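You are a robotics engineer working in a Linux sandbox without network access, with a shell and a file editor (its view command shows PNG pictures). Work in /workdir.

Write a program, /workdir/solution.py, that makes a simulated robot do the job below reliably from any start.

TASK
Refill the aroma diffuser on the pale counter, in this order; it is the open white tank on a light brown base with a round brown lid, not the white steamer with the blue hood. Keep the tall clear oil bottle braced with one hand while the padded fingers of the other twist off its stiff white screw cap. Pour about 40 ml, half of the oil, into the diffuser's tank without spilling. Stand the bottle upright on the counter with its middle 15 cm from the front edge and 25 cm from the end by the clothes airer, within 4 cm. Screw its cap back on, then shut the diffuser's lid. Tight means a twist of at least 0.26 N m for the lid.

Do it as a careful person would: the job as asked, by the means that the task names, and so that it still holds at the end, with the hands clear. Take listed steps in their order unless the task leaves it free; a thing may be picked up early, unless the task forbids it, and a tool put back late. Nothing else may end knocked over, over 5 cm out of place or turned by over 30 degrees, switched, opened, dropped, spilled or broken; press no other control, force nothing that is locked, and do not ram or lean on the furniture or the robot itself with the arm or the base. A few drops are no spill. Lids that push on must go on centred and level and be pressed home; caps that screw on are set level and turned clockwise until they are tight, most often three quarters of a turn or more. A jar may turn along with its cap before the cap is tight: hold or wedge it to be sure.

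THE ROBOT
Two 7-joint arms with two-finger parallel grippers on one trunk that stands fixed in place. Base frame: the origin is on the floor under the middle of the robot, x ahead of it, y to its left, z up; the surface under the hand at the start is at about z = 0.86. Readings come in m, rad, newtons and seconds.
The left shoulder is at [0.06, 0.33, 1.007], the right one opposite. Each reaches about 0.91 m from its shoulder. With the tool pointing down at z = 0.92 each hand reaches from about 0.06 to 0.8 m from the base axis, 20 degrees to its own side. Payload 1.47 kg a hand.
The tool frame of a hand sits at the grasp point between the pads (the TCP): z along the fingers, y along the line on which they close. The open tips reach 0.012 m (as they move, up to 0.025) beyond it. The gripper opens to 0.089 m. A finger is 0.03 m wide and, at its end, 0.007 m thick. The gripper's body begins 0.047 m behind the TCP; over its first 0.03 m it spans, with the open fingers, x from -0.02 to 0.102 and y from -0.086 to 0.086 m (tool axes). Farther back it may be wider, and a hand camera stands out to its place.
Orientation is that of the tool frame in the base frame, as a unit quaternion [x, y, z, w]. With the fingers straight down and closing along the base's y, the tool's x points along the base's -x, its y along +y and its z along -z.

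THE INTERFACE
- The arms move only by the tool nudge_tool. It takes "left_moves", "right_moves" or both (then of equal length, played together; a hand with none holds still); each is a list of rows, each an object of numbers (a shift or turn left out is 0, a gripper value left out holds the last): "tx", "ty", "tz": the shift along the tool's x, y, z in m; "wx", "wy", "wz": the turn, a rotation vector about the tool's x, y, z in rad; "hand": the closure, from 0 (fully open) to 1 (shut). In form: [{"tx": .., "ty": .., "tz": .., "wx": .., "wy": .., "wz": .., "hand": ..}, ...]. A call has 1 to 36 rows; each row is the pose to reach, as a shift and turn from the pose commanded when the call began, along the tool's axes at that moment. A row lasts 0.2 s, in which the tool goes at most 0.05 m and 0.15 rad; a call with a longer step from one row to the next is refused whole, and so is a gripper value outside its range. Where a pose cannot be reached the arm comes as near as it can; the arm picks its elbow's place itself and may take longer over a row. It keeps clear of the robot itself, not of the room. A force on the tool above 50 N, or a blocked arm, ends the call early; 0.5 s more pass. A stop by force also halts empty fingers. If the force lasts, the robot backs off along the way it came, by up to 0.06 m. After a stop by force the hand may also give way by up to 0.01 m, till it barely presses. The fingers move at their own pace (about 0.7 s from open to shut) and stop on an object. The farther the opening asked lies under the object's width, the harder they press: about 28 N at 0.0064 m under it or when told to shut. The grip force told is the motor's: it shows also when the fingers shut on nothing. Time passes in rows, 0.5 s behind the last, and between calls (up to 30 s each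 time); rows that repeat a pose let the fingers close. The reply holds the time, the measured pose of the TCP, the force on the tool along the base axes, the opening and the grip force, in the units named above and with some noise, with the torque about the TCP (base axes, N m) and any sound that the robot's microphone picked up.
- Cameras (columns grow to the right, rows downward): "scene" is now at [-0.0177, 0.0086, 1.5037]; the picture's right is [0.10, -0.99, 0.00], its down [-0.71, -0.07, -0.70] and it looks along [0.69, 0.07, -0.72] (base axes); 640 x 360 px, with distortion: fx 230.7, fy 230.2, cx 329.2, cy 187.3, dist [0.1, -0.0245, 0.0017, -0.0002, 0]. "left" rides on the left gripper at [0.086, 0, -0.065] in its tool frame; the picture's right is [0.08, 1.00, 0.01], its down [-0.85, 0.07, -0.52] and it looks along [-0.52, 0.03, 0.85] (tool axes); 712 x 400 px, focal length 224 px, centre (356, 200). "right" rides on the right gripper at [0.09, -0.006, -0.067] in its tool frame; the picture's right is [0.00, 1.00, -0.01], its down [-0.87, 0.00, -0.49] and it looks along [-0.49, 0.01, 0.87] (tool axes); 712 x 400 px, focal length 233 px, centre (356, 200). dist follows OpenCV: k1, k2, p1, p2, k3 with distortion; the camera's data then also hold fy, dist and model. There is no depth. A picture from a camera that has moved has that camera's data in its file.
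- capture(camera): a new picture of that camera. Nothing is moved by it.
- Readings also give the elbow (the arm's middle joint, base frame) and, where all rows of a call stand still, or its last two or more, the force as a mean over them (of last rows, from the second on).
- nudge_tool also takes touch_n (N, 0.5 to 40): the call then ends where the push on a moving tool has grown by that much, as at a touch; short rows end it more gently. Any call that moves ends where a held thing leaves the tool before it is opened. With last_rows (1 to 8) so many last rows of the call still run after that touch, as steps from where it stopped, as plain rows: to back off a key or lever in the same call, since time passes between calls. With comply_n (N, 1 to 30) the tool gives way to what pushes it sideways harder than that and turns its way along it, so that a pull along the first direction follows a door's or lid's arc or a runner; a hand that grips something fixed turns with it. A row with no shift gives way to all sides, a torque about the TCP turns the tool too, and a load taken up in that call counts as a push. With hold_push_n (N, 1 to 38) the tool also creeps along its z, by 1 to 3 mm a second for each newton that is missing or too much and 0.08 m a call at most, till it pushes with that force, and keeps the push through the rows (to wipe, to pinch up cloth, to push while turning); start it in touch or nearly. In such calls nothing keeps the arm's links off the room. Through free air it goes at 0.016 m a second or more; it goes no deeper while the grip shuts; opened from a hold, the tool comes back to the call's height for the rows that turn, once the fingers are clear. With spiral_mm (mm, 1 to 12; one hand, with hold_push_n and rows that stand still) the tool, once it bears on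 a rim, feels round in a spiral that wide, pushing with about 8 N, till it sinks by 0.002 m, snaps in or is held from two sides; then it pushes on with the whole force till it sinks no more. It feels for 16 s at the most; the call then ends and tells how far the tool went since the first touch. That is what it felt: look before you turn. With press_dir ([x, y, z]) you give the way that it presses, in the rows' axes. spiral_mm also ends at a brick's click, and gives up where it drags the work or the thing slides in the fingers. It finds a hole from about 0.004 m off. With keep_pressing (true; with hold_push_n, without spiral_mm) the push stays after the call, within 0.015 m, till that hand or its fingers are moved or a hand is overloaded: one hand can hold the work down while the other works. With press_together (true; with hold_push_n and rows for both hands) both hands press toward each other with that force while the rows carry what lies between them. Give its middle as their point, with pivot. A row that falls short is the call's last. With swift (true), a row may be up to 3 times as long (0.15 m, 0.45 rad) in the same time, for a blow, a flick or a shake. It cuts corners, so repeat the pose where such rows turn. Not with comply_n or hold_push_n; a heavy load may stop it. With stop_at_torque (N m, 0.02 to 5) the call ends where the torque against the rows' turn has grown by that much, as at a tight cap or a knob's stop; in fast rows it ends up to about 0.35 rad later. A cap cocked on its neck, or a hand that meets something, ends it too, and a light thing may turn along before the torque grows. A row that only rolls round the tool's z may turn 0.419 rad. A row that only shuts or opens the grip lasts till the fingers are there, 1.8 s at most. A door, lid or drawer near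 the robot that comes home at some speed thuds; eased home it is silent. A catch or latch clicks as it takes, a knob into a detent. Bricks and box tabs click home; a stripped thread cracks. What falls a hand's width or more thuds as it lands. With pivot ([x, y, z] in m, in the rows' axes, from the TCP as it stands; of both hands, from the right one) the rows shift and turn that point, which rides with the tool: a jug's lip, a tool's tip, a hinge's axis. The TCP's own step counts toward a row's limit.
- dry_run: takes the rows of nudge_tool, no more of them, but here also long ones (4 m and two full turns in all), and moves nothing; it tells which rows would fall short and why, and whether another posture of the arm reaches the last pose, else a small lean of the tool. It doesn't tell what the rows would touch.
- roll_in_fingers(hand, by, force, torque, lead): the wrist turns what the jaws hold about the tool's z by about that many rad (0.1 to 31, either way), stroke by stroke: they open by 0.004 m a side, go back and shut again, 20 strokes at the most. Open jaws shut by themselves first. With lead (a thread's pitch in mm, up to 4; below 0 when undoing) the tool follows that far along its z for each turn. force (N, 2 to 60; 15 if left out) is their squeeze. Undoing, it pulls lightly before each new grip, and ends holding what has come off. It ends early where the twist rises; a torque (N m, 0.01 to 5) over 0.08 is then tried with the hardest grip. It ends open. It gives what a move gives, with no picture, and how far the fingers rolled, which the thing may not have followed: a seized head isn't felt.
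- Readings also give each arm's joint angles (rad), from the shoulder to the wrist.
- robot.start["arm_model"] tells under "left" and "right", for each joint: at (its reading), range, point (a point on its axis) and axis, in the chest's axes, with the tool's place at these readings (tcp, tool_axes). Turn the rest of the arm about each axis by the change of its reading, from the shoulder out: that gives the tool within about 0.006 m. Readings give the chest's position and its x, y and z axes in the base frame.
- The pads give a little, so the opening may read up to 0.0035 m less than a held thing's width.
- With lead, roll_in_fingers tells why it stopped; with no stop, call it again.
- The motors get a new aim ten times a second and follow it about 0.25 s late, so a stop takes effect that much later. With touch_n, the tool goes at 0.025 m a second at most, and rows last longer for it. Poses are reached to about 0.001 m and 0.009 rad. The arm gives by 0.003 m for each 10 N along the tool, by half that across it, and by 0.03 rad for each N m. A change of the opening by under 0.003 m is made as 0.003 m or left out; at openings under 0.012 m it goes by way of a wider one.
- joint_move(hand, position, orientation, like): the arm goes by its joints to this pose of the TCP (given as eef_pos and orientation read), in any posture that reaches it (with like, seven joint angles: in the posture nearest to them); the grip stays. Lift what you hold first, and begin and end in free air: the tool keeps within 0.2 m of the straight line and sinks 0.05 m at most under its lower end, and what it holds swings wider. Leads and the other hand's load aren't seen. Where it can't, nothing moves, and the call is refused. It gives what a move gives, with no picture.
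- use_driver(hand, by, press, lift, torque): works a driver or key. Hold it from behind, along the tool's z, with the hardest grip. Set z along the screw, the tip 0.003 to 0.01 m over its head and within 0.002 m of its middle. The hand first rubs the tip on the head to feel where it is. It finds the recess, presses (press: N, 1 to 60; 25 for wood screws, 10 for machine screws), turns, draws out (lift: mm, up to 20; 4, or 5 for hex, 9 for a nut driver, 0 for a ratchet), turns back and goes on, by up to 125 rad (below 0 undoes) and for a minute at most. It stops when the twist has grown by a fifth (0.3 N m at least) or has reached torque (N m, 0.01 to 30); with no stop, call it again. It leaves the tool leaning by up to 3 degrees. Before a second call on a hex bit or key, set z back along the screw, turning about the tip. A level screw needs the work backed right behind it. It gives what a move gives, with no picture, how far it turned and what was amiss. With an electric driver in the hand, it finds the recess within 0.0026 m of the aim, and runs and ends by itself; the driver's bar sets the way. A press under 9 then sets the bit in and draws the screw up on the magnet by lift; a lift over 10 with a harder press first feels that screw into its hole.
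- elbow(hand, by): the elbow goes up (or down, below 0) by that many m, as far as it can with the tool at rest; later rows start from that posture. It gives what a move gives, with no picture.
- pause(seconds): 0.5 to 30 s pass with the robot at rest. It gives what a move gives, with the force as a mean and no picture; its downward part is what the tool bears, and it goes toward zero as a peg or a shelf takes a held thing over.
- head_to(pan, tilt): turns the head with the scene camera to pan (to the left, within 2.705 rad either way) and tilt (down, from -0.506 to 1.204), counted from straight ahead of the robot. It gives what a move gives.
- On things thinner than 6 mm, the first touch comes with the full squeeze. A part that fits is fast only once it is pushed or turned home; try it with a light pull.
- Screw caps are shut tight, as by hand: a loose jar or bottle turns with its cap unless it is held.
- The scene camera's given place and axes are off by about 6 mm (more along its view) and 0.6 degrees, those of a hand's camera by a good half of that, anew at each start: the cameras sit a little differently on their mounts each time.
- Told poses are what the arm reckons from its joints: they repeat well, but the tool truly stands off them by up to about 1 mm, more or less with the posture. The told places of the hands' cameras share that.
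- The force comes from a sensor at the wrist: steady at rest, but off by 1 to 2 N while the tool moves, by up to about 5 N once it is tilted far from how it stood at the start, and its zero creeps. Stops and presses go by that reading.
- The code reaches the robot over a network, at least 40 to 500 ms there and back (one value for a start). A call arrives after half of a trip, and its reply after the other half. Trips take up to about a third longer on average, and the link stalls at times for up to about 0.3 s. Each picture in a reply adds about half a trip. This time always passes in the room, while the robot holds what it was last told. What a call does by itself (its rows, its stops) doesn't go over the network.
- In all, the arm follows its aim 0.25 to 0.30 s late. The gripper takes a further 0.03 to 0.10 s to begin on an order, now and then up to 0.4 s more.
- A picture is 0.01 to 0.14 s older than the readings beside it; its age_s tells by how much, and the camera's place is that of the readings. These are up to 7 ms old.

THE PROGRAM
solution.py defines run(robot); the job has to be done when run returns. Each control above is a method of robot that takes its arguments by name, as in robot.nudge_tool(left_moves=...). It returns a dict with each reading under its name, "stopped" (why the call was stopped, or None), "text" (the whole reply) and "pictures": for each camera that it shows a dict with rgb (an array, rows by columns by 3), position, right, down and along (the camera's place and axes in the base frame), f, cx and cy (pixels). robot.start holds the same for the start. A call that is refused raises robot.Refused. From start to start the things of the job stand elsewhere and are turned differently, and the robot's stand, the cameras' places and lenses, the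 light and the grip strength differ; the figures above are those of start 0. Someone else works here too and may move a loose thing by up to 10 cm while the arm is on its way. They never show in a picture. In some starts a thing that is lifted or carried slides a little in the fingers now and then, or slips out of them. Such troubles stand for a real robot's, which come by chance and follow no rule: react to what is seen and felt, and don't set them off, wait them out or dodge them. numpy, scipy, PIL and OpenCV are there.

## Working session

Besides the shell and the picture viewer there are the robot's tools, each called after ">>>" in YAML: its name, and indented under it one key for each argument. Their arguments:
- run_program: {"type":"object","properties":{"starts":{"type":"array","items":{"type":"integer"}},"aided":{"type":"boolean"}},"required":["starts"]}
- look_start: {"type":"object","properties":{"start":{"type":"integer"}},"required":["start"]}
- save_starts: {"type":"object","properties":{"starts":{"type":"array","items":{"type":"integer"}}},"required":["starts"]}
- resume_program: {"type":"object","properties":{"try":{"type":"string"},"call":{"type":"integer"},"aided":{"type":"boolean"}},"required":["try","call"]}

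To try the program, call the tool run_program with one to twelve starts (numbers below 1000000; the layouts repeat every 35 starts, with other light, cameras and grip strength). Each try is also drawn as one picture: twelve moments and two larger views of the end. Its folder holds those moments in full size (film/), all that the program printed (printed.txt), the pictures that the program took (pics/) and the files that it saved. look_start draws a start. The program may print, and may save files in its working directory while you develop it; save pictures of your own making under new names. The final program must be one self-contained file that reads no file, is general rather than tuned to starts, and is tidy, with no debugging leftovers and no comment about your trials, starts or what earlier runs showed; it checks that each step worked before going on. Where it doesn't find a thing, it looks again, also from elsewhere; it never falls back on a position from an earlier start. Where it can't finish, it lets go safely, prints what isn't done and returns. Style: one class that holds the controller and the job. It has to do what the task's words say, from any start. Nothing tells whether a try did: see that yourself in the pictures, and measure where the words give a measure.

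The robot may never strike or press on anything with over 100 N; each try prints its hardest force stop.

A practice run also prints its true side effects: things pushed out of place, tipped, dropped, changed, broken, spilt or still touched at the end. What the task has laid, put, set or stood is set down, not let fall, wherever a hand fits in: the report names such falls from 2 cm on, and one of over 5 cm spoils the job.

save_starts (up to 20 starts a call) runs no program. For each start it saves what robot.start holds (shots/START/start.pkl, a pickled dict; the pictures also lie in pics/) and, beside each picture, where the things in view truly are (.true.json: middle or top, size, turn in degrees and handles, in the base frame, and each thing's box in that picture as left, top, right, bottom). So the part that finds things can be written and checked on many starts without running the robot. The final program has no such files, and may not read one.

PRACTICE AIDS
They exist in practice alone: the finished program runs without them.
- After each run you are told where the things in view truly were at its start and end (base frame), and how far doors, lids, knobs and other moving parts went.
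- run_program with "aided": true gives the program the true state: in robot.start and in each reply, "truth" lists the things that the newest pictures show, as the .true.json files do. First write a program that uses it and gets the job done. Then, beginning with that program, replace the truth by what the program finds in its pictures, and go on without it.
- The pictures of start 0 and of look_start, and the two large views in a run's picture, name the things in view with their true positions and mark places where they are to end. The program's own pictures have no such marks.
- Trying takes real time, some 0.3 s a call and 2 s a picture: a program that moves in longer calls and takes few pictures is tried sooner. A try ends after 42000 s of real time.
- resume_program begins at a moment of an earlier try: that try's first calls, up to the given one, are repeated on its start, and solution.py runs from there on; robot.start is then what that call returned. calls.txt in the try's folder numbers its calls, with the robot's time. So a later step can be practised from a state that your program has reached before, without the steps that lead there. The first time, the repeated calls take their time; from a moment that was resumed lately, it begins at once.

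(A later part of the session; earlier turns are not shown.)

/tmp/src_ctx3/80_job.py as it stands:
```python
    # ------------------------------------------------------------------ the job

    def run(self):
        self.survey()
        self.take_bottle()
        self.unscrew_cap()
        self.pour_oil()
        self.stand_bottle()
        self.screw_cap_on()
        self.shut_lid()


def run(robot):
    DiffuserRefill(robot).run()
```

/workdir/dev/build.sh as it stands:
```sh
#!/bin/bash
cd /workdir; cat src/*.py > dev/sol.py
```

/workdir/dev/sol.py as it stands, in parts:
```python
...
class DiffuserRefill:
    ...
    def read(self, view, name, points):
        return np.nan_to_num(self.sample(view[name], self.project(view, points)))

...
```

```bash
cd /workdir; cat src/45_motion.py src/50_take.py
```

```text
    # ------------------------------------------------------------------ moving

    @staticmethod
    def angle_between(first, second):
        return np.degrees(Rotation.from_matrix(first.T @ second).magnitude())

    def is_at(self, hand, pose):
        position, axes = self.pose(hand)
        return np.linalg.norm(position - pose[0]) < 0.015 and self.angle_between(axes, pose[1]) < 5

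    @staticmethod
    def blend(poses, shares):
        """The poses at fractional indices into a list of poses."""
        marks = np.arange(len(poses))
        positions = np.transpose([np.interp(shares, marks, column) for column in zip(*(p for p, _ in poses))])
        return positions, Slerp(marks, Rotation.from_matrix([axes for _, axes in poses]))(shares).as_matrix()

    def routes(self, hand, pose_lists, steps=5):
        """Paths (path, step) from where the hand is through each list of poses."""
        paths = [self.blend([self.pose(hand), *poses], np.arange(1, steps * len(poses) + 1) / steps) for poses in pose_lists]
        return tuple(np.array(part) for part in zip(*paths))

    def follow(self, hand, poses, speed=0.18, spin=36.0, touch=None, rest=1):
        """Go through the poses, easing in and out. With a touch force, tells whether that ended the move."""
        poses = [self.pose(hand), *poses]
        times = np.cumsum([0] + [1e-4 + max(np.linalg.norm(b[0] - a[0]) / speed, self.angle_between(a[1], b[1]) / spin)
                                 for a, b in zip(poses, poses[1:])])
        marks = np.linspace(0, times[-1], int(times[-1] / (29 * ROW_TIME)) + 2)
        for begin, end in zip(marks, marks[1:]):
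            count = int((end - begin) / ROW_TIME) + 3
            pace = np.minimum(np.minimum(np.arange(1, count + 1), np.arange(count, 0, -1)), 3)
            moments = begin + (end - begin) * np.cumsum([*pace] + [0] * rest) / pace.sum()
            shifts, turns = self.chain(self.inverse(self.pose(hand)),
                                       self.blend(poses, np.interp(moments, times, np.arange(len(poses)))))
            rows = [dict(zip(("tx", "ty", "tz", "wx", "wy", "wz"), row))
                    for row in np.c_[shifts, Rotation.from_matrix(turns).as_rotvec()].tolist()]
            self.reading = self.robot.nudge_tool(**{hand + "_moves": rows}, **({"touch_n": touch} if touch else {}))
            if self.reading["stopped"]:
                if touch and "force on the tool changed" in self.reading["stopped"]:
                    return True
                raise RuntimeError(self.reading["stopped"])
        if not self.is_at(hand, poses[-1]):
            raise RuntimeError(f"the {hand} hand did not get where it should")
        return False

    def shift(self, hand, by, **options):
        position, axes = self.pose(hand)
        return self.follow(hand, [(position + by, axes)], **options)

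    def grip(self, hand, closure):
        self.reading = self.robot.nudge_tool(**{hand + "_moves": [{"hand": closure}] * 2})
        return self.width(hand)

    def width(self, hand):
        return self.reading[hand + "_grip_width"]

    def pointing(self, azimuth, dip=0.0):
        """Tool axes with the fingers along this heading; the camera is on top, or below past a dip of 90."""
        return self.frame(self.heading(azimuth, dip), self.heading(azimuth, np.subtract(dip, 90)))

    def ways(self, hand, targets, rises=(0, 0.06, 0.12)):
        """Paths (path, step) to each of some pointing poses, the target of each path, and the cost of its detour.

        They swing round either way, may arch upward, and may point the fingers down while they swing.
        """
        def aims(axes):
            return self.azimuth(axes[..., 1]) + 90, np.degrees(np.arctan2(-axes[..., 2, 2], axes[..., 2, 0]))

        start, axes = self.pose(hand)
        choice, long_way, rise, steep = self.grid(range(len(targets)), [0, 1], rises, [0, 1]).T[..., None]
        ends, end_axes = (np.array(part)[choice.astype(int)] for part in zip(*targets))
        (azimuth, dip), (end_azimuth, end_dip) = aims(axes), aims(end_axes)
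        swing = self.wrap(end_azimuth - azimuth)
        swing -= long_way * np.copysign(360, swing)
        shares = np.arange(1, 13) / 12
        middle = np.minimum(4 * np.minimum(shares, 1 - shares), 1)
        dips = dip + (end_dip - dip) * shares
        positions = start + (ends - start) * shares[:, None] + (rise * middle)[..., None] * UP
        axes = self.pointing(azimuth + swing * np.clip(shares + steep * (shares - 0.5), 0, 1),
                             dips + steep * middle * (90 - dips))
        return (positions, axes), choice[:, 0].astype(int), (0.001 * steep + 2e-5 * np.abs(swing) + 0.02 * rise)[:, 0]

    def best_way(self, hand, targets):
        """A way with room to the first of some pointing poses that has room, and the least room on it."""
        balls, things = OPEN_HAND_BALLS, list(self.neighbours)
        if self.held and hand == "left":
            balls = self.loaded_balls()
        elif self.held:
            things += self.bottle_columns()
        paths, choice, detour = self.ways(hand, targets)
        room = self.room_along(hand, paths, balls, things)
        cramped_start = max(-room[:, 0].max(), 0)
        room = np.min(room + cramped_start * np.linspace(1, 0, room.shape[1]), 1)
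        best = np.argmax(np.minimum(room, 0.02) - 0.001 * choice - detour)
        return list(zip(paths[0][best], paths[1][best])), room[best]

    def travel(self, hand, targets, **options):
        """Take a hand to one of some pointing poses; an arm that lacks room takes a better posture first."""
        way, room = self.best_way(hand, targets)
        if room < -0.005:
            if hand == "left":
                self.raise_elbow(hand)
            else:
                self.unwind_right_arm()
            way, room = self.best_way(hand, targets)
        if room < -0.01:
            raise RuntimeError(f"the {hand} hand has no room to move")
        self.follow(hand, way, **options)

    def post(self, hand):
        """A hand's waiting pose, from which its camera overlooks the work."""
        depth, along, height, dip = POSTS[hand]
        return self.on_counter(depth, along, height), self.pointing(USUAL_AZIMUTH[hand], dip)

    def withdraw(self, hand):
        """Open a hand, draw it back and take it to its post."""
        if self.width(hand) < 0.08:
            self.grip(hand, 0.0)
        if not self.is_at(hand, self.post(hand)):
            position, axes = self.pose(hand)
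            if position[2] < self.corner[2] + 0.24:
                self.shift(hand, -DRAW_BACK[hand] * axes[:, 2], speed=0.06)
            self.travel(hand, [self.post(hand)])
            if hand == "left":
                self.raise_elbow(hand)

    def unwind_right_arm(self):
        """Take the right hand into free air and give the arm its usual posture there."""
        position, axes = self.on_counter(0.12, 0.6, 0.36), self.pointing(USUAL_AZIMUTH["right"], 40)
        way, room = self.best_way("right", [(position, axes)])
        if room > -0.01:
            self.follow("right", way)
            self.reading = self.robot.joint_move(hand="right", position=position.tolist(), like=list(RIGHT_POSTURE),
                                                 orientation=Rotation.from_matrix(axes).as_quat().tolist())

    def raise_elbow(self, hand):
        self.reading = self.robot.elbow(hand=hand, by=0.3)

    # ------------------------------------------------------------------ looking round

    def survey(self):
        """Calibrate the hand cameras, then find the counter and what stands on it."""
        views = [self.make_view(*pair) for pair in self.robot.start["pictures"].items()]
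        for view in views:
            if view["camera"] in HANDS:
                self.calibrate_camera(view)
        pan, tilt = self.reading["head pan, tilt"]
        for glance in (0.4, -0.4, None):
            if self.fit_counter(views, COUNTER_HEIGHT) > 0.1:
                break
            if glance is None:
                raise RuntimeError("the counter's corner was not found")
            self.reading = self.robot.head_to(pan=pan + glance, tilt=tilt + 0.15)
            views.append(self.look("scene"))
        for hand in HANDS[::-1]:
            self.follow(hand, [self.post(hand)])
        self.raise_elbow("left")
        self.face_the_work()
        later = [self.look(camera) for camera in CAMERAS]
        self.fit_counter(views + later, COUNTER_HEIGHT)
        self.neighbours = self.find_neighbours(views + later)
        self.find_diffuser(later)

    def face_the_work(self):
        pan = np.radians(self.azimuth(self.on_counter(0.35, 0.35)))
        self.reading = self.robot.head_to(pan=float(pan), tilt=0.8)

    def best_diffuser(self, views, guesses):
        return max((self.fit_diffuser(views, guess) for guess in [*guesses, self.spot_diffuser(views)]),
                   key=lambda pair: pair[1])

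    def find_diffuser(self, views, lid_angles=()):
        """Find the diffuser where it was last seen, also with its lid at other angles, or open anywhere else."""
        known = [] if self.diffuser is None else [self.with_lid(angle) for angle in (self.diffuser[4], *lid_angles)]
        for pan in (None, 0.3, -0.3):
            if pan is not None:
                self.reading = self.robot.head_to(pan=pan, tilt=0.7)
                views = [self.look("scene"), self.look("right")]
            state, match = self.best_diffuser(views, known)
            if match > 0.4:
                self.diffuser = state
                return
        raise RuntimeError("the diffuser was not found")

    def differs(self, state):
        """Whether a state is too far from the diffuser's for both to be the same."""
        return np.linalg.norm(state[:2] - self.diffuser[:2]) > 0.02 or abs(self.wrap(state[3] - self.diffuser[3])) > 15

    def update_diffuser(self, cameras):
        """Find the diffuser anew in a clear view; tells whether it has moved."""
        known = self.diffuser
        self.find_diffuser([self.look(camera) for camera in cameras])
        if self.differs(known):
            return True
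        self.diffuser = known
        return False

    def diffuser_seems_moved(self):
        """Whether the diffuser, which an arm may partly hide, shows clearly better somewhere else."""
        views = [self.look("scene"), self.look("right")]
        state, match = self.best_diffuser(views, [self.diffuser])
        return self.differs(state) and match > max(self.fit_diffuser(views, self.diffuser, 0)[1] + 0.1, 0.3)

    def find_bottle(self, last=None):
        """Foot and yaw of the standing bottle; the left camera alone tells them best once it is near."""
        for attempt in range(3):
            close = self.look("left")
            found = None if last is None else self.bottle_near(close, last)
            if found:
                return found
            views = [close, self.look("scene"), self.look("right")]
            place, match = self.spot_bottle(views)
            found = self.bottle_near(close, place)
            if found or match > 0.38:
                return found or self.fit_bottle(views, place, 0.3)[:2]
            if attempt == 0:
                for hand in HANDS:
                    self.withdraw(hand)
            elif attempt == 1:
                self.travel("left", [(self.on_counter(0.2, 0.25, 0.3), self.pointing(-80, 25))])
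        raise RuntimeError("the bottle was not found standing")

    def bottle_near(self, view, place):
        """Foot and yaw of the bottle if a view shows it from close by at about this place."""
        if np.linalg.norm(view["position"] - place) > 0.36:
            return None
        foot, yaw, match = self.fit_bottle([view], place)
        return (foot, yaw) if match > 0.25 else None

    # ------------------------------------------------------------------ taking the bottle

    def approach_poses(self, foot, azimuth):
        """The left hand's stations on its way to the bottle; the last is the grasp."""
        grasp, between = foot + GRASP_HEIGHT * UP, (azimuth - 85) / 2
        return [(grasp - back * self.heading(a) + rise * UP, self.pointing(a))
                for a, back, rise in ((between, 0.17, 0.1), (azimuth, 0.125, 0.04), (azimuth, 0.08, 0), (azimuth, 0.001, 0))]

    def above_cap(self, foot, twist=0.0, rise=0.0):
        return foot + (CAP_GRIP_HEIGHT + rise) * UP, self.pointing(USUAL_AZIMUTH["right"] + twist, 90)

    def rate_grasps(self, feet, azimuths):
        """The room for the left hand to take the bottle at these places from these sides."""
        ways = self.routes("left", [self.approach_poses(*pair) for pair in zip(feet, azimuths)], 3)
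        return self.rate_paths("left", ways, OPEN_HAND_BALLS, self.neighbours)

    def reaches_cap(self, feet):
        """Whether the right hand gets above the cap of the bottle at each of these places."""
        tops = self.routes("right", [[self.above_cap(foot, rise=0.05)] for foot in feet])
        return self.rate_paths("right", tops, HAND_BALLS, self.neighbours, first=-1) > 0.013

    def choose_grasp(self, foot, yaw, limit):
        """The left hand's azimuth, its skew against the bottle's flat sides, up to a limit, and its room."""
        skews = np.arange(-limit, limit + 1, 4)
        azimuths = self.wrap(yaw + 90, 90) - 90 + skews
        room = self.rate_grasps([foot] * len(skews), azimuths)
        best = np.argmax(np.minimum(room, 0.015) - 0.008 * np.abs(skews) / limit)
        return azimuths[best], skews[best], room[best]

    def take_bottle(self):
        """Close the left hand on two flat sides of the bottle, looking anew at each station on the way."""
        for hand in HANDS:
            self.withdraw(hand)
        station, seen, resets = 0, None, 0
        for _ in range(16):
            foot, yaw = self.find_bottle(seen)
            if station and np.linalg.norm(foot - seen) > 0.025:
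                self.shift("left", 0.04 * UP - 0.05 * self.pose("left")[1][:, 2])
                station = 0
                continue
            seen, self.corner[2] = foot, foot[2]
            if station == 0:
                azimuth, skew, room = self.choose_grasp(foot, yaw, 8)
                if room < 0.01:
                    if resets < 3 and self.reaches_cap([foot])[0]:
                        self.make_room(foot, yaw)
                        resets += 1
                        continue
                    azimuth, skew, room = self.choose_grasp(foot, yaw, 36)
                if room < 0:
                    raise RuntimeError("there is no room to take the bottle")
            azimuth += self.wrap(yaw + skew - azimuth, 90)
            poses = self.approach_poses(foot, azimuth)
            if station < len(poses) - 1:
                self.follow("left", [poses[station]], 0.12)
                station += 1
            else:
                return self.close_on_bottle(poses[-1], (foot, self.turn(UP, azimuth - skew)))
        raise RuntimeError("the hand does not get to the bottle")

    def close_on_bottle(self, grasp, bottle):
        if self.follow("left", [(self.place(grasp, -0.06 * UP), grasp[1]), grasp], touch=8):
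            raise RuntimeError("the left hand met something on its way")
        self.grip("left", 1.0)
        foot, axes = self.chain(self.inverse(self.pose("left")), bottle)
        held, match = self.fit_held(self.look("left"), (foot * [1, 0, 1], axes))
        if not self.holds_bottle() or match < 0.3:
            raise RuntimeError("the fingers missed the bottle")
        self.held, self.height_known = held, True

    def holds_bottle(self):
        return 0.05 < self.width("left") < 0.082

    def check_hold(self):
        """See how the bottle sits in the fingers now; gives the view."""
        view = self.look("left")
        held, match = self.fit_held(view, self.held)
        if match > 0.3:
            self.held = held
        return view

    def bottle_stands(self):
        return self.bottle_pose()[0][2] < self.corner[2] + 0.012

    def lift_bottle(self):
        if self.bottle_stands():
            self.shift("left", 0.04 * UP, speed=0.04)
        self.check_hold()

    def bottle_pose(self):
        return self.chain(self.pose("left"), self.held)

    def bottle_columns(self):
        """The held bottle as upright things (place, radius, height) that the arms keep off."""
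        foot = self.bottle_pose()[0]
        return [(foot, radius, foot[2] - self.corner[2] + top) for radius, top in ((0.045, 0.15), (0.024, CAP_TOP))]

    def make_room(self, foot, yaw):
        """Stand the shut bottle so that the left hand can get at it."""
        options = self.grid(np.arange(-0.12, 0.05, 0.04), np.arange(-0.12, 0.13, 0.04), [-100, -88, -76])
        feet = foot + options * [1, 1, 0]
        depth = (feet - self.corner) @ self.counter_axes[:, 0]
        room = np.min([self.rate_grasps(feet, options[:, 2]), depth - 0.08, np.where(self.reaches_cap(feet), 0.018, -1),
                       self.room_distance(feet + 0.09 * UP, self.neighbours) - 0.06], 0)
        best = np.argmax(room - 0.05 * np.linalg.norm(options[:, :2], axis=1) - 1e-4 * np.abs(options[:, 2] + 88))
        self.move_by_cap(foot, feet[best], self.wrap(options[best, 2] - yaw, 90))

    def move_by_cap(self, foot, goal, twist):
        """With the right hand on its cap, lift the shut bottle a little and stand it elsewhere."""
        self.travel("right", [self.above_cap(foot, -twist / 2, 0.05)])
        if np.linalg.norm(self.find_bottle()[0] - foot) < 0.015:
            self.follow("right", [self.above_cap(foot, -twist / 2)], 0.05)
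            self.grip("right", 1.0)
        if self.holds_cap():
            self.follow("right", [self.above_cap(foot, -twist / 2, 0.008), self.above_cap(goal, twist / 2, 0.008)], 0.06, 25)
            self.shift("right", -0.012 * UP, speed=0.008, touch=4)
        self.withdraw("right")
```

```bash
cd /workdir; cat src/55_cap.py src/58_oil.py src/60_pour.py
```

```text
    # ------------------------------------------------------------------ the cap

    def on_neck(self, rise=0.0):
        """The right hand's pose on the cap of the held bottle, or so far above it."""
        return self.place(self.bottle_pose(), self.neck_offset + (CAP_GRIP_HEIGHT + rise) * UP), self.pointing(140, 90)

    def holds_cap(self):
        return abs(self.width("right") - 2 * CAP_RADIUS) < 0.003

    def turn_cap(self, sense, torque, wanted):
        """Roll the cap in the fingers; tells whether that ended for the wanted reason."""
        self.reading = self.robot.roll_in_fingers(hand="right", by=12 * sense, force=60, lead=CAP_LEAD * sense, torque=torque)
        self.cap_turn += self.reading["fingers rolled"]
        return wanted in (self.reading["stopped"] or "")

    def undo_cap(self):
        """Turn the cap that is between the fingers off its thread."""
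        if not self.turn_cap(-1, 2.0, "come off"):
            raise RuntimeError("the cap did not come off")
        self.cap_state, self.cap_turn = "loose", 0.0
        self.neck_offset = self.place(self.inverse(self.bottle_pose()), self.pose("right")[0]) * [1, 1, 0]
        self.grip("right", 1.0)

    def lift_cap(self):
        if self.shift("right", 0.04 * UP, touch=10):
            self.cap_state = "tight"
            raise RuntimeError("the cap still hangs on its thread")
        if not self.holds_cap():
            raise RuntimeError("the cap has slipped from the fingers")

    def grip_at_neck(self):
        """Close the right hand where the cap sits on the bottle; tells whether it is there."""
        self.withdraw("right")
        self.travel("right", [self.on_neck(0.05)])
        self.follow("right", [self.on_neck()], 0.05)
        self.grip("right", 1.0)
        if not self.holds_cap():
            self.withdraw("right")
        return self.holds_cap()

    def unscrew_cap(self):
        """Take the cap off. If it had come loose before and isn't on the neck, it has fallen and is fetched later."""
        if self.cap_state == "tight" and not (self.bottle_stands() and self.reaches_cap([self.bottle_pose()[0]])[0]):
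            self.lift_bottle()
            self.brace_at_goal()
        if self.grip_at_neck():
            if self.cap_state == "tight":
                self.undo_cap()
            self.lift_cap()
        elif self.cap_state == "tight":
            raise RuntimeError("the fingers missed the cap")
        self.hold_cap_aside()
        self.cap_state = "off"

    def hold_cap_aside(self):
        """Keep the cap upright out of the way, with the diffuser in view beside the fingers."""
        place = self.on_counter(0.2, 0.6, 0.28)
        azimuths = self.azimuth(self.diffuser[:3] - place) + np.array([135, 125, 115, 100])
        self.travel("right", [(place, axes) for axes in self.pointing(azimuths, 90)], speed=0.12)

    def put_cap_down(self, azimuths=(60, 30, 90), dip=90):
        """Set the cap on the counter with the hand pointing this way."""
        self.travel("right", [(self.on_counter(*CAP_SPOT, 0.06), axes) for axes in self.pointing(azimuths, dip)])
        self.raise_elbow("right")
        self.shift("right", -0.05 * UP, speed=0.015, touch=3)
        self.grip("right", 0.0)
        self.shift("right", 0.06 * UP)

    def look_down(self, place, height):
        """A view of the right camera straight down on a place from this height, if the hand has room there."""
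        eye, mount = np.r_[place[:2], self.corner[2] + height], self.inverse(self.mounts["right"])[0]
        way, room = self.best_way("right", [(eye - axes @ mount, axes) for axes in self.pointing([60, 20, 100, -20], 60)])
        if room > -0.005:
            self.follow("right", way)
        return self.look("right")

    def find_cap(self):
        """Centre and axis, toward the closed end, of the cap that lies on the counter."""
        for depth, along in ((0.22, 0.45), (0.2, 0.68), (0.2, 0.28), (0.36, 0.52), (0.1, 0.55), (0.15, 0.88)):
            centre, _, match = self.spot_cap(self.look_down(self.on_counter(depth, along), 0.4))
            if match > 0.2:
                clear = self.azimuth(self.on_counter(*CAP_SPOT) - centre)
                views = [self.look_down(centre + 0.1 * self.heading(clear + side), 0.28) for side in (-45, 45)]
                centre, axis, match = self.fit_cap(views, centre, 0.04)
                if match > 0.5:
                    return centre, self.closed_end(views, centre, axis)
        raise RuntimeError("the fallen cap was not found")

    def cap_grips(self, centre, axis):
        """Tool axes that have room at the fallen cap; first come those from which raising the fingers rights it."""
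        if abs(axis[2]) > 0.5:
            aims = self.grid([90] if axis[2] > 0 else [115, 105, 90], [70, 100, 40, 130, 10, 160, -20])
        else:
            along = self.azimuth(axis) + np.array([0, -15, 15])
            aims = np.vstack([self.grid([110, 90], along), self.grid([90], np.r_[along + 180, along + 90, along - 90])])
        axes = self.pointing(aims[:, 1], aims[:, 0])
        balls = centre + 0.01 * UP + OPEN_HAND_BALLS[:, :3] @ axes.swapaxes(1, 2)
        room = np.min(self.room_distance(balls, self.neighbours) - OPEN_HAND_BALLS[:, 3], 1)
        return axes[room > min(room.max() - 0.002, 0.003)]

    def pick_cap_up(self):
        """Take the cap off the counter; gives its axis in the hand."""
        self.grip("right", 0.0)
        centre, axis = self.find_cap()
        above = np.r_[centre[:2], self.corner[2] + 0.068]
        self.travel("right", [(above, axes) for axes in self.cap_grips(centre, axis)])
        if self.fit_cap([self.look("right")], centre)[2] > 0.35:
            if not self.shift("right", -0.04 * UP, touch=5):
                self.grip("right", 1.0)
            self.shift("right", 0.04 * UP, speed=0.06)
        return axis @ self.pose("right")[1]

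    def fetch_cap(self):
        """Pick the fallen cap up; until it is upright, it is turned and set down again in the clear."""
        self.lift_bottle()
        self.travel("left", [(self.on_counter(0.18, 0.09, 0.2), self.pointing(USUAL_AZIMUTH["left"]))], speed=0.1)
        for _ in range(6):
            toward_camera, _, toward_tips = self.pick_cap_up()
            if not self.holds_cap():
                if 0.02 < self.width("right") < 0.05:
                    self.put_cap_down()
            elif toward_tips < -0.9:
                return self.hold_cap_aside()
            elif toward_camera < -0.5:
                self.put_cap_down((170, 10), 90)
            else:
                self.put_cap_down((105, 95, 85), 25)
                self.unwind_right_arm()
        raise RuntimeError("the fallen cap could not be picked up")

    def seat_cap(self):
        """Lower the cap over the neck. Where it lands on the rim, the torque tells which way to go."""
        offset = self.neck_offset
        self.travel("right", [self.on_neck(0.05)], speed=0.12)
        for _ in range(10):
            self.follow("right", [self.on_neck(0.042)], 0.05, rest=3)
            free = np.array(self.reading["right_ft_torque"])
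            self.follow("right", [self.on_neck(-0.014)], 0.01, touch=5)
            if not self.holds_cap():
                raise RuntimeError("the cap has slipped from the fingers")
            if self.pose("right")[0][2] < self.on_neck(0.013)[0][2]:
                self.cap_state = "loose"
                return
            self.shift("right", -0.005 * UP, speed=0.01, rest=3)
            lean = np.cross(UP, np.array(self.reading["right_ft_torque"]) - free)
            self.shift("right", 0.01 * UP, speed=0.03)
            self.neck_offset = self.neck_offset + 0.0015 * self.unit(lean) @ self.bottle_pose()[1]
        self.neck_offset = offset
        self.shift("right", 0.03 * UP)
        self.put_cap_down()
        raise RuntimeError("the cap does not go over the neck")

    def screw_cap_on(self):
        """Seat the cap and turn it tight; one that binds too early sits askew and is taken off again."""
        if self.bottle_stands() and not self.holds_cap():
            self.cap_state = "loose" if self.grip_at_neck() else "off"
        if not (self.bottle_stands() and self.holds_cap()):
            self.stand_bottle()
        if self.cap_state == "off":
            self.seat_cap()
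        if not self.turn_cap(1, CAP_TORQUE, "rose to the torque"):
            raise RuntimeError("the cap does not get tight")
        if self.cap_turn < 2.5:
            self.undo_cap()
            self.lift_cap()
            self.cap_state = "off"
            raise RuntimeError("the cap sits askew")
        self.neighbours += self.bottle_columns()
        self.cap_state, self.held = "tight", None

    # ------------------------------------------------------------------ the oil

    def gauge_oil(self, view):
        """The volume in the tilted bottle, from the oil's edge against the label; None where no edge shows."""
        up = self.bottle_pose()[1][2]
        wall = self.outline(INNER_HALF, 0, BODY_SQUARENESS, 120)
        lowest = np.min(wall @ up)
        rise = (wall @ up - lowest) / up[2]
        edge, tips = (wall - rise[:, None] * UP)[rise < 0.025], np.arange(0.035, 0.125, 0.0002)
        pixels = self.project(view, self.place(view["bottle"], edge + tips[:, None, None] * UP))
        yellow = np.nan_to_num(self.sample(view["raw_warm"] / 2 - view["raw_pink"], pixels))
        yellow = np.clip(yellow - np.percentile(yellow[-200:], 40), 0, 0.2).mean(1)
        steps = yellow[:-20] - yellow[20:]
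        if steps.max() < 0.04:
            return None
        across = np.arange(-0.0395, 0.04, 0.001)
        floor = self.grid(across, across, [0])
        floor = floor[np.linalg.norm(floor, BODY_SQUARENESS, 1) < INNER_HALF]
        return np.maximum(tips[steps.argmax() + 10] - INNER_FLOOR - (floor @ up - lowest) / up[2], 0).sum()

    def measure_oil(self):
        """Hold the bottle ready, let the oil settle and gauge it; what is expected counts as one more reading."""
        self.lift_bottle()
        self.travel("left", [self.chain(self.ready_pose(), self.inverse(self.held))], speed=0.12, spin=30)
        self.reading = self.robot.pause(seconds=1.5)
        volumes = [self.gauge_oil(self.check_hold()) for _ in range(2)]
        self.oil = np.median([self.oil] + [volume for volume in volumes if volume is not None])

    # ------------------------------------------------------------------ pouring

    def pour_poses(self, plans, tilts):
        """Bottle poses (plan, step) with the mouth over the tank.

        A plan is (azimuth of the pour, the bottle's yaw from that, the mouth's height over the rim,
        its shifts away from the lid and short of the middle, and the bow of the way there in x, y, z).
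        """
        toward, tilts = self.heading(plans[:, :1]), np.asarray(tilts, float)[None]
        axes = self.turn(np.cross(UP, toward), tilts) @ self.turn(UP, plans[:, :1] + plans[:, 1:2])
        rim = self.place(self.diffuser_poses(self.diffuser)[0], [-1, 0, 0] * plans[:, None, 3:4] + RIM_HEIGHT * UP)
        away = np.maximum(POUR_START - tilts, 0)[..., None] * 0.002
        mouth = rim + (plans[:, None, 2:3] + away) * UP - (plans[:, None, 4:5] + away) * toward
        return mouth - MOUTH_HEIGHT * axes[..., 2], axes

    def pour_course(self, plans, tilts, steps=9):
        """Bottle poses (plan, step) from the present one, tilted straight ahead, to the tank and through these tilts."""
        share, bottle = np.arange(1, steps + 1) / steps, self.bottle_pose()
        first = self.azimuth(bottle[1][:, 2])
        pour = first + (plans[:, :1] - first) * share
        axes = self.turn(np.cross(UP, self.heading(pour)), CARRY_TILT) @ self.turn(UP, pour + plans[:, 1:2] * share)
        grasp = GRASP_HEIGHT * UP, np.eye(3)
        start, end = self.chain(bottle, grasp)[0], self.chain(self.pour_poses(plans, [CARRY_TILT]), grasp)[0]
        way = start + (end - start) * share[:, None] + plans[:, None, 5:] * np.sin(np.pi * share)[:, None]
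        carried = way - GRASP_HEIGHT * axes[..., 2], axes
        return [np.concatenate(parts, 1) for parts in zip(carried, self.pour_poses(plans, tilts))]

    def plan_pour(self):
        """The plan that leaves room for hand and bottle and keeps the mouth low over the tank's middle."""
        def room(plans, first=0):
            paths = self.chain(self.pour_course(plans, [POUR_START, 107]), self.inverse(self.held))
            return self.rate_paths("left", paths, self.loaded_balls(), self.neighbours, first=first)

        def score(plans, first=0):
            plans[:, 2:5] = np.clip(plans[:, 2:5], [0.042, 0, 0.008], [0.1, 0.014, 0.022])
            return (np.minimum(room(plans, first), 0.02) - plans[:, 2:5] @ [0.15, 0.4, 0] - 0.4 * np.abs(plans[:, 4] - 0.012)
                    - 0.01 * np.linalg.norm(plans[:, 5:], axis=1) - 5e-5 * np.abs(self.wrap(plans[:, 1], 90)))

        plans = self.grid(np.arange(-170, 130, 10), np.arange(-105, 106, 15), [0.045, 0.09], [0.008], [0.014], [0], [0], [0])
        plans[:, 0] -= plans[:, 1]
        bows = self.grid([0], [0], [0], [0], [0], [0, -0.07, -0.14], [0, -0.08, 0.08, 0.16], [0.01, 0.06, 0.11])
        values, found = score(plans, -3), []
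        for _ in range(8):
            plan = plans[values.argmax()]
            values[np.abs(plans[:, :2] - plan[:2]).max(1) < 20] = -np.inf
            plan, _ = self.search(lambda rows: score(rows, -3), plan, [8, 10, 0.015, 0.005, 0.004, 0, 0, 0], 8, 64)
            plan = plan + bows[score(plan + bows).argmax()]
            found.append(self.search(score, plan, [2, 3, 0.004, 0.002, 0.002, 0.03, 0.03, 0.02], 8, 64))
            if found[-1][1] > 0.01:
                break
        plan = max(found, key=lambda pair: pair[1])[0][None]
        return plan, room(plan)[0]

    def loaded_balls(self):
        return np.vstack([OPEN_HAND_BALLS, np.c_[self.place(self.held, BOTTLE_BALLS[:, :3]), BOTTLE_BALLS[:, 3]]])

    def carry(self, poses, spin):
        """Move the held bottle through these poses; gives those of the hand."""
        course = [self.chain(pose, self.inverse(self.held)) for pose in poses]
        self.follow("left", course, 0.12, spin)
        return course

    def ready_pose(self):
        """The bottle in the free air over the front of the counter, tilted straight ahead."""
        axes = self.turn(UP, USUAL_AZIMUTH["left"]) @ self.turn([0, 1, 0], CARRY_TILT)
        return self.on_counter(0.14, 0.26, 0.2) - GRASP_HEIGHT * axes[:, 2], axes

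    def pour_oil(self):
        """Gauge the oil, pour, and gauge again until enough has gone."""
        self.measure_oil()
        if self.oil_to_keep is None:
            self.oil_to_keep = self.oil - (DOSE + self.oil / 2) / 2
        tilt, tipped = EMPTY_TILT - self.oil_to_keep / KEPT_PER_DEGREE, True
        for _ in range(5):
            if self.oil < self.oil_to_keep + DOSE_TOLERANCE:
                return
            self.raise_elbow("left")
            false_alarm = not self.update_diffuser(("scene", "right")) and not tipped
            tipped = self.visit_tank(tilt, watchful=not false_alarm)
            self.measure_oil()
            if tipped:
                tilt += np.clip((self.oil - self.oil_to_keep - DOSE_TOLERANCE) / KEPT_PER_DEGREE, 0.2, 2)
        raise RuntimeError("too little oil has gone into the tank")

    def visit_tank(self, tilt, watchful):
        """Carry the bottle to the tank, tip it to this tilt and bring it back the way it came.

        Gives False, with nothing poured, if the bottle slid far in the fingers or the diffuser moved meanwhile.
        """
        plan, room = self.plan_pour()
        if room < -0.005:
            raise RuntimeError("there is no room to pour")
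        way = list(zip(*(part[0] for part in self.pour_course(plan, [82, POUR_START, tilt]))))
        mouth, passed = self.place(self.held, MOUTH_HEIGHT * UP), [self.pose("left")]
        try:
            for leg, spin in ((way[:5], 30), (way[5:-3], 30), (way[-3:-1], 20)):
                passed += self.carry(leg, spin)
                self.check_hold()
                slid = np.linalg.norm(self.place(self.held, MOUTH_HEIGHT * UP) - mouth) > 0.015
                if slid or (watchful and self.diffuser_seems_moved()):
                    return False
            self.tip(*way[-2:])
            return True
        finally:
            self.follow("left", passed[::-1], 0.12, 25)

    def tip(self, ready, pouring):
        self.oil = self.oil_to_keep
        self.carry([pouring], 6)
        self.reading = self.robot.pause(seconds=1.6)
        self.carry([ready], 25)

    def stand_bottle(self):
        """Stand the open bottle at its place; a fallen cap is taken out of the way first."""
        if not self.holds_cap():
            self.fetch_cap()
        self.brace_at_goal()

    def brace_at_goal(self):
        """Set the bottle down at its place, let it settle on its foot and hold it again."""
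        self.set_bottle_down()
        self.grip("left", 0.0)
        self.grip("left", 1.0)
        self.held = self.held[0], self.frame([1, 0, 0], UP)
        self.check_hold()
        foot, axes = self.bottle_pose()
        if not self.holds_bottle() or np.linalg.norm(foot - self.on_counter(*GOAL)) > 0.02 or axes[2, 2] < 0.998:
            raise RuntimeError("the bottle does not stand at its place")

    def set_bottle_down(self):
        axes = self.pointing(USUAL_AZIMUTH["left"])
        self.travel("left", [(self.on_counter(*GOAL, 0.025) - axes @ self.held[0], axes)], speed=0.1, spin=30)
        self.raise_elbow("left")
        if not self.shift("left", -0.04 * UP, speed=0.01, touch=4):
            raise RuntimeError("the bottle did not meet the counter")
```

```bash
cd /workdir; cat src/70_lid.py src/80_job.py
```

```text
    # ------------------------------------------------------------------ the diffuser's lid

    def lid_push(self, side, skew, dip, on_shoulder):
        """The tool's axes, the spot to push in the lid's axes, and where the edge of the shut fingertips meets it."""
        axes = self.pointing(self.diffuser[3] + 90 * side + skew, dip)
        if on_shoulder:
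            return axes, LID_SHOULDER * [1, -side, 1], axes @ [np.copysign(TIP_HALF, dip - 45), 0, SHUT_TIP]
        level, ahead = axes[2, 0], np.cross(UP, axes[:, 1])
        lowest = min(5 * level, 1) * (TIP_HALF * axes[:, 0] + 0.008 * (2 * level ** 2 - 1) * ahead)
        return axes, LID_TAB, SHUT_TIP * axes[:, 2] - lowest

    def lid_poses(self, push, angles):
        axes, spot, edge = push
        return [(self.place(self.lid_pose(angle), spot + 0.007 * self.heading(180, -angle)) - edge, axes) for angle in angles]

    def behind_lid(self):
        return min(self.diffuser[4] + 18, LID_OPEN + 11)

    def lid_stations(self, push):
        """The hand's way to behind the open lid, by a place from which its camera sees the diffuser."""
        (behind, axes), = self.lid_poses(push, [self.behind_lid()])
        return [(behind + 0.07 * UP - 0.06 * axes[:, 2] * [1, 1, 0], axes), (behind + 0.035 * UP, axes), (behind, axes)]

    def plan_lid(self):
        """The room, the hand, its push and its way to the lid.

        It should point nearly along the hinge and push the tab. Where its knuckles would then
        meet the lid's spout, it pushes the lid's near shoulder.
        """
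        options = self.grid([-1, 1], np.arange(-64, 65, 8), np.arange(10, 91, 10), [0, 1])
        pushes, angles = [self.lid_push(*option) for option in options], [75, 50, 25, 0]
        courses = [self.lid_stations(push) + self.lid_poses(push, angles) for push in pushes]
        positions, axes = (np.array([[pose[part] for pose in course] for course in courses]) for part in (0, 1))
        centres = positions[:, :, None] + SHUT_HAND_BALLS[:, :3] @ axes.swapaxes(2, 3)
        spout = np.min([self.lid_distance(centres[:, step], angle) - SHUT_HAND_BALLS[:, 3]
                        for step, angle in enumerate([self.diffuser[4]] * 3 + angles)], (0, 2))
        askew = np.abs(axes[:, 0, :, 2] @ self.heading(self.diffuser[3]))
        merits = 2 * np.minimum(spout, 0.002) - 0.03 * askew + np.abs(options) @ [0, -1.5e-4, 2e-5, -0.025]
        found = []
        for hand in HANDS:
            ways, choice, detour = self.ways(hand, [course[0] for course in courses], rises=(0.03,))
            paths = [np.concatenate(parts, 1) for parts in zip(ways, (positions[choice], axes[choice]))]
            room = np.minimum(self.rate_paths(hand, ways, OPEN_HAND_BALLS, self.neighbours),
                              self.rate_paths(hand, paths, HAND_BALLS, self.neighbours, lid=False))
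            values = np.minimum(room, 0.025) + 3 * np.minimum(room - 0.008, 0) + merits[choice] - detour
            best = values.argmax()
            found.append((values[best], room[best], hand, pushes[choice[best]], list(zip(ways[0][best], ways[1][best]))))
        return max(found, key=lambda entry: entry[0])[1:]

    def inspect_lid(self):
        """Take both hands clear and see the lid; tells whether it is shut."""
        for hand in HANDS[::-1]:
            self.withdraw(hand)
        self.find_diffuser([self.look(camera) for camera in CAMERAS], lid_angles=(0, 40))
        return self.diffuser[4] < 5

    def shut_lid(self):
        """Push the lid down with shut fingertips, and press it lightly on the rim."""
        if self.inspect_lid():
            return
        room, hand, push, way = self.plan_lid()
        if room < -0.005:
            raise RuntimeError("the lid is out of reach")
        self.follow(hand, way)
        planned = self.diffuser
        self.find_diffuser([self.look(camera) for camera in HANDS])
        if self.differs(planned):
            raise RuntimeError("the diffuser has moved")
        self.grip(hand, 1.0)
        self.follow(hand, self.lid_stations(push)[1:2])
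        arc = self.lid_poses(push, np.linspace(self.behind_lid(), 8, 14))
        if not self.follow(hand, arc, 0.04, touch=6):
            self.follow(hand, self.lid_poses(push, [0, -4]), 0.008, touch=5)
        reached = np.argmin([np.linalg.norm(position - self.pose(hand)[0]) for position, _ in arc])
        self.follow(hand, [(position + 0.015 * UP, axes) for position, axes in arc[reached::-1]] + way[-1:], 0.1)
        self.follow(hand, [*way[::-1], self.post(hand)])
        if not self.inspect_lid():
            raise RuntimeError("the lid is still open")

    # ------------------------------------------------------------------ the job

    def check_bottle_place(self):
        """See that the bottle still stands at its place, and put it back there if it has been moved."""
        goal = self.on_counter(*GOAL)
        for _ in range(3):
            self.withdraw("right")
            foot, _ = self.find_bottle()
            if np.linalg.norm(foot - goal) < 0.025:
                return
            self.move_by_cap(foot, goal, 0)
        raise RuntimeError("the bottle stands too far from its place")

    def let_go(self):
        """Set down what the hands hold and take them clear, as far as that can be done."""
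        for hand in HANDS[::-1]:
            try:
                if hand == "right" and self.cap_state == "off" and self.holds_cap():
                    self.put_cap_down()
                if hand == "left" and self.held and not self.bottle_stands():
                    self.set_bottle_down()
                self.withdraw(hand)
            except (RuntimeError, self.robot.Refused) as trouble:
                print(f"The {hand} hand could not be taken clear: {trouble}")

    def attempt(self, step):
        """Do a step, anew from where things are if it goes wrong; gives the last trouble if it never works."""
        for _ in range(5):
            try:
                return step()
            except (RuntimeError, self.robot.Refused) as error:
                trouble = str(error)
        return trouble

    def run(self):
        steps = (("find the things", self.survey), ("brace the bottle", self.take_bottle),
                 ("unscrew the cap", self.unscrew_cap), ("pour the oil", self.pour_oil),
                 ("stand the bottle", self.stand_bottle), ("screw the cap on", self.screw_cap_on),
                 ("shut the lid", self.shut_lid), ("check the bottle's place", self.check_bottle_place))
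        for index, (_, step) in enumerate(steps):
            trouble = self.attempt(step)
            if trouble:
                self.let_go()
                print(f"Not done: {', '.join(name for name, _ in steps[index:])}. Reason: {trouble}")
                return
        print(f"Done; about {self.oil:.0f} ml of oil are left in the bottle.")


def run(robot):
    DiffuserRefill(robot).run()
```

```bash
cd /workdir/dev; ./build.sh; cp sol.py ../solution.py; python -c "import ast;ast.parse(open('../solution.py').read())"; grep -c "open(" ../solution.py
```

```text
0
```

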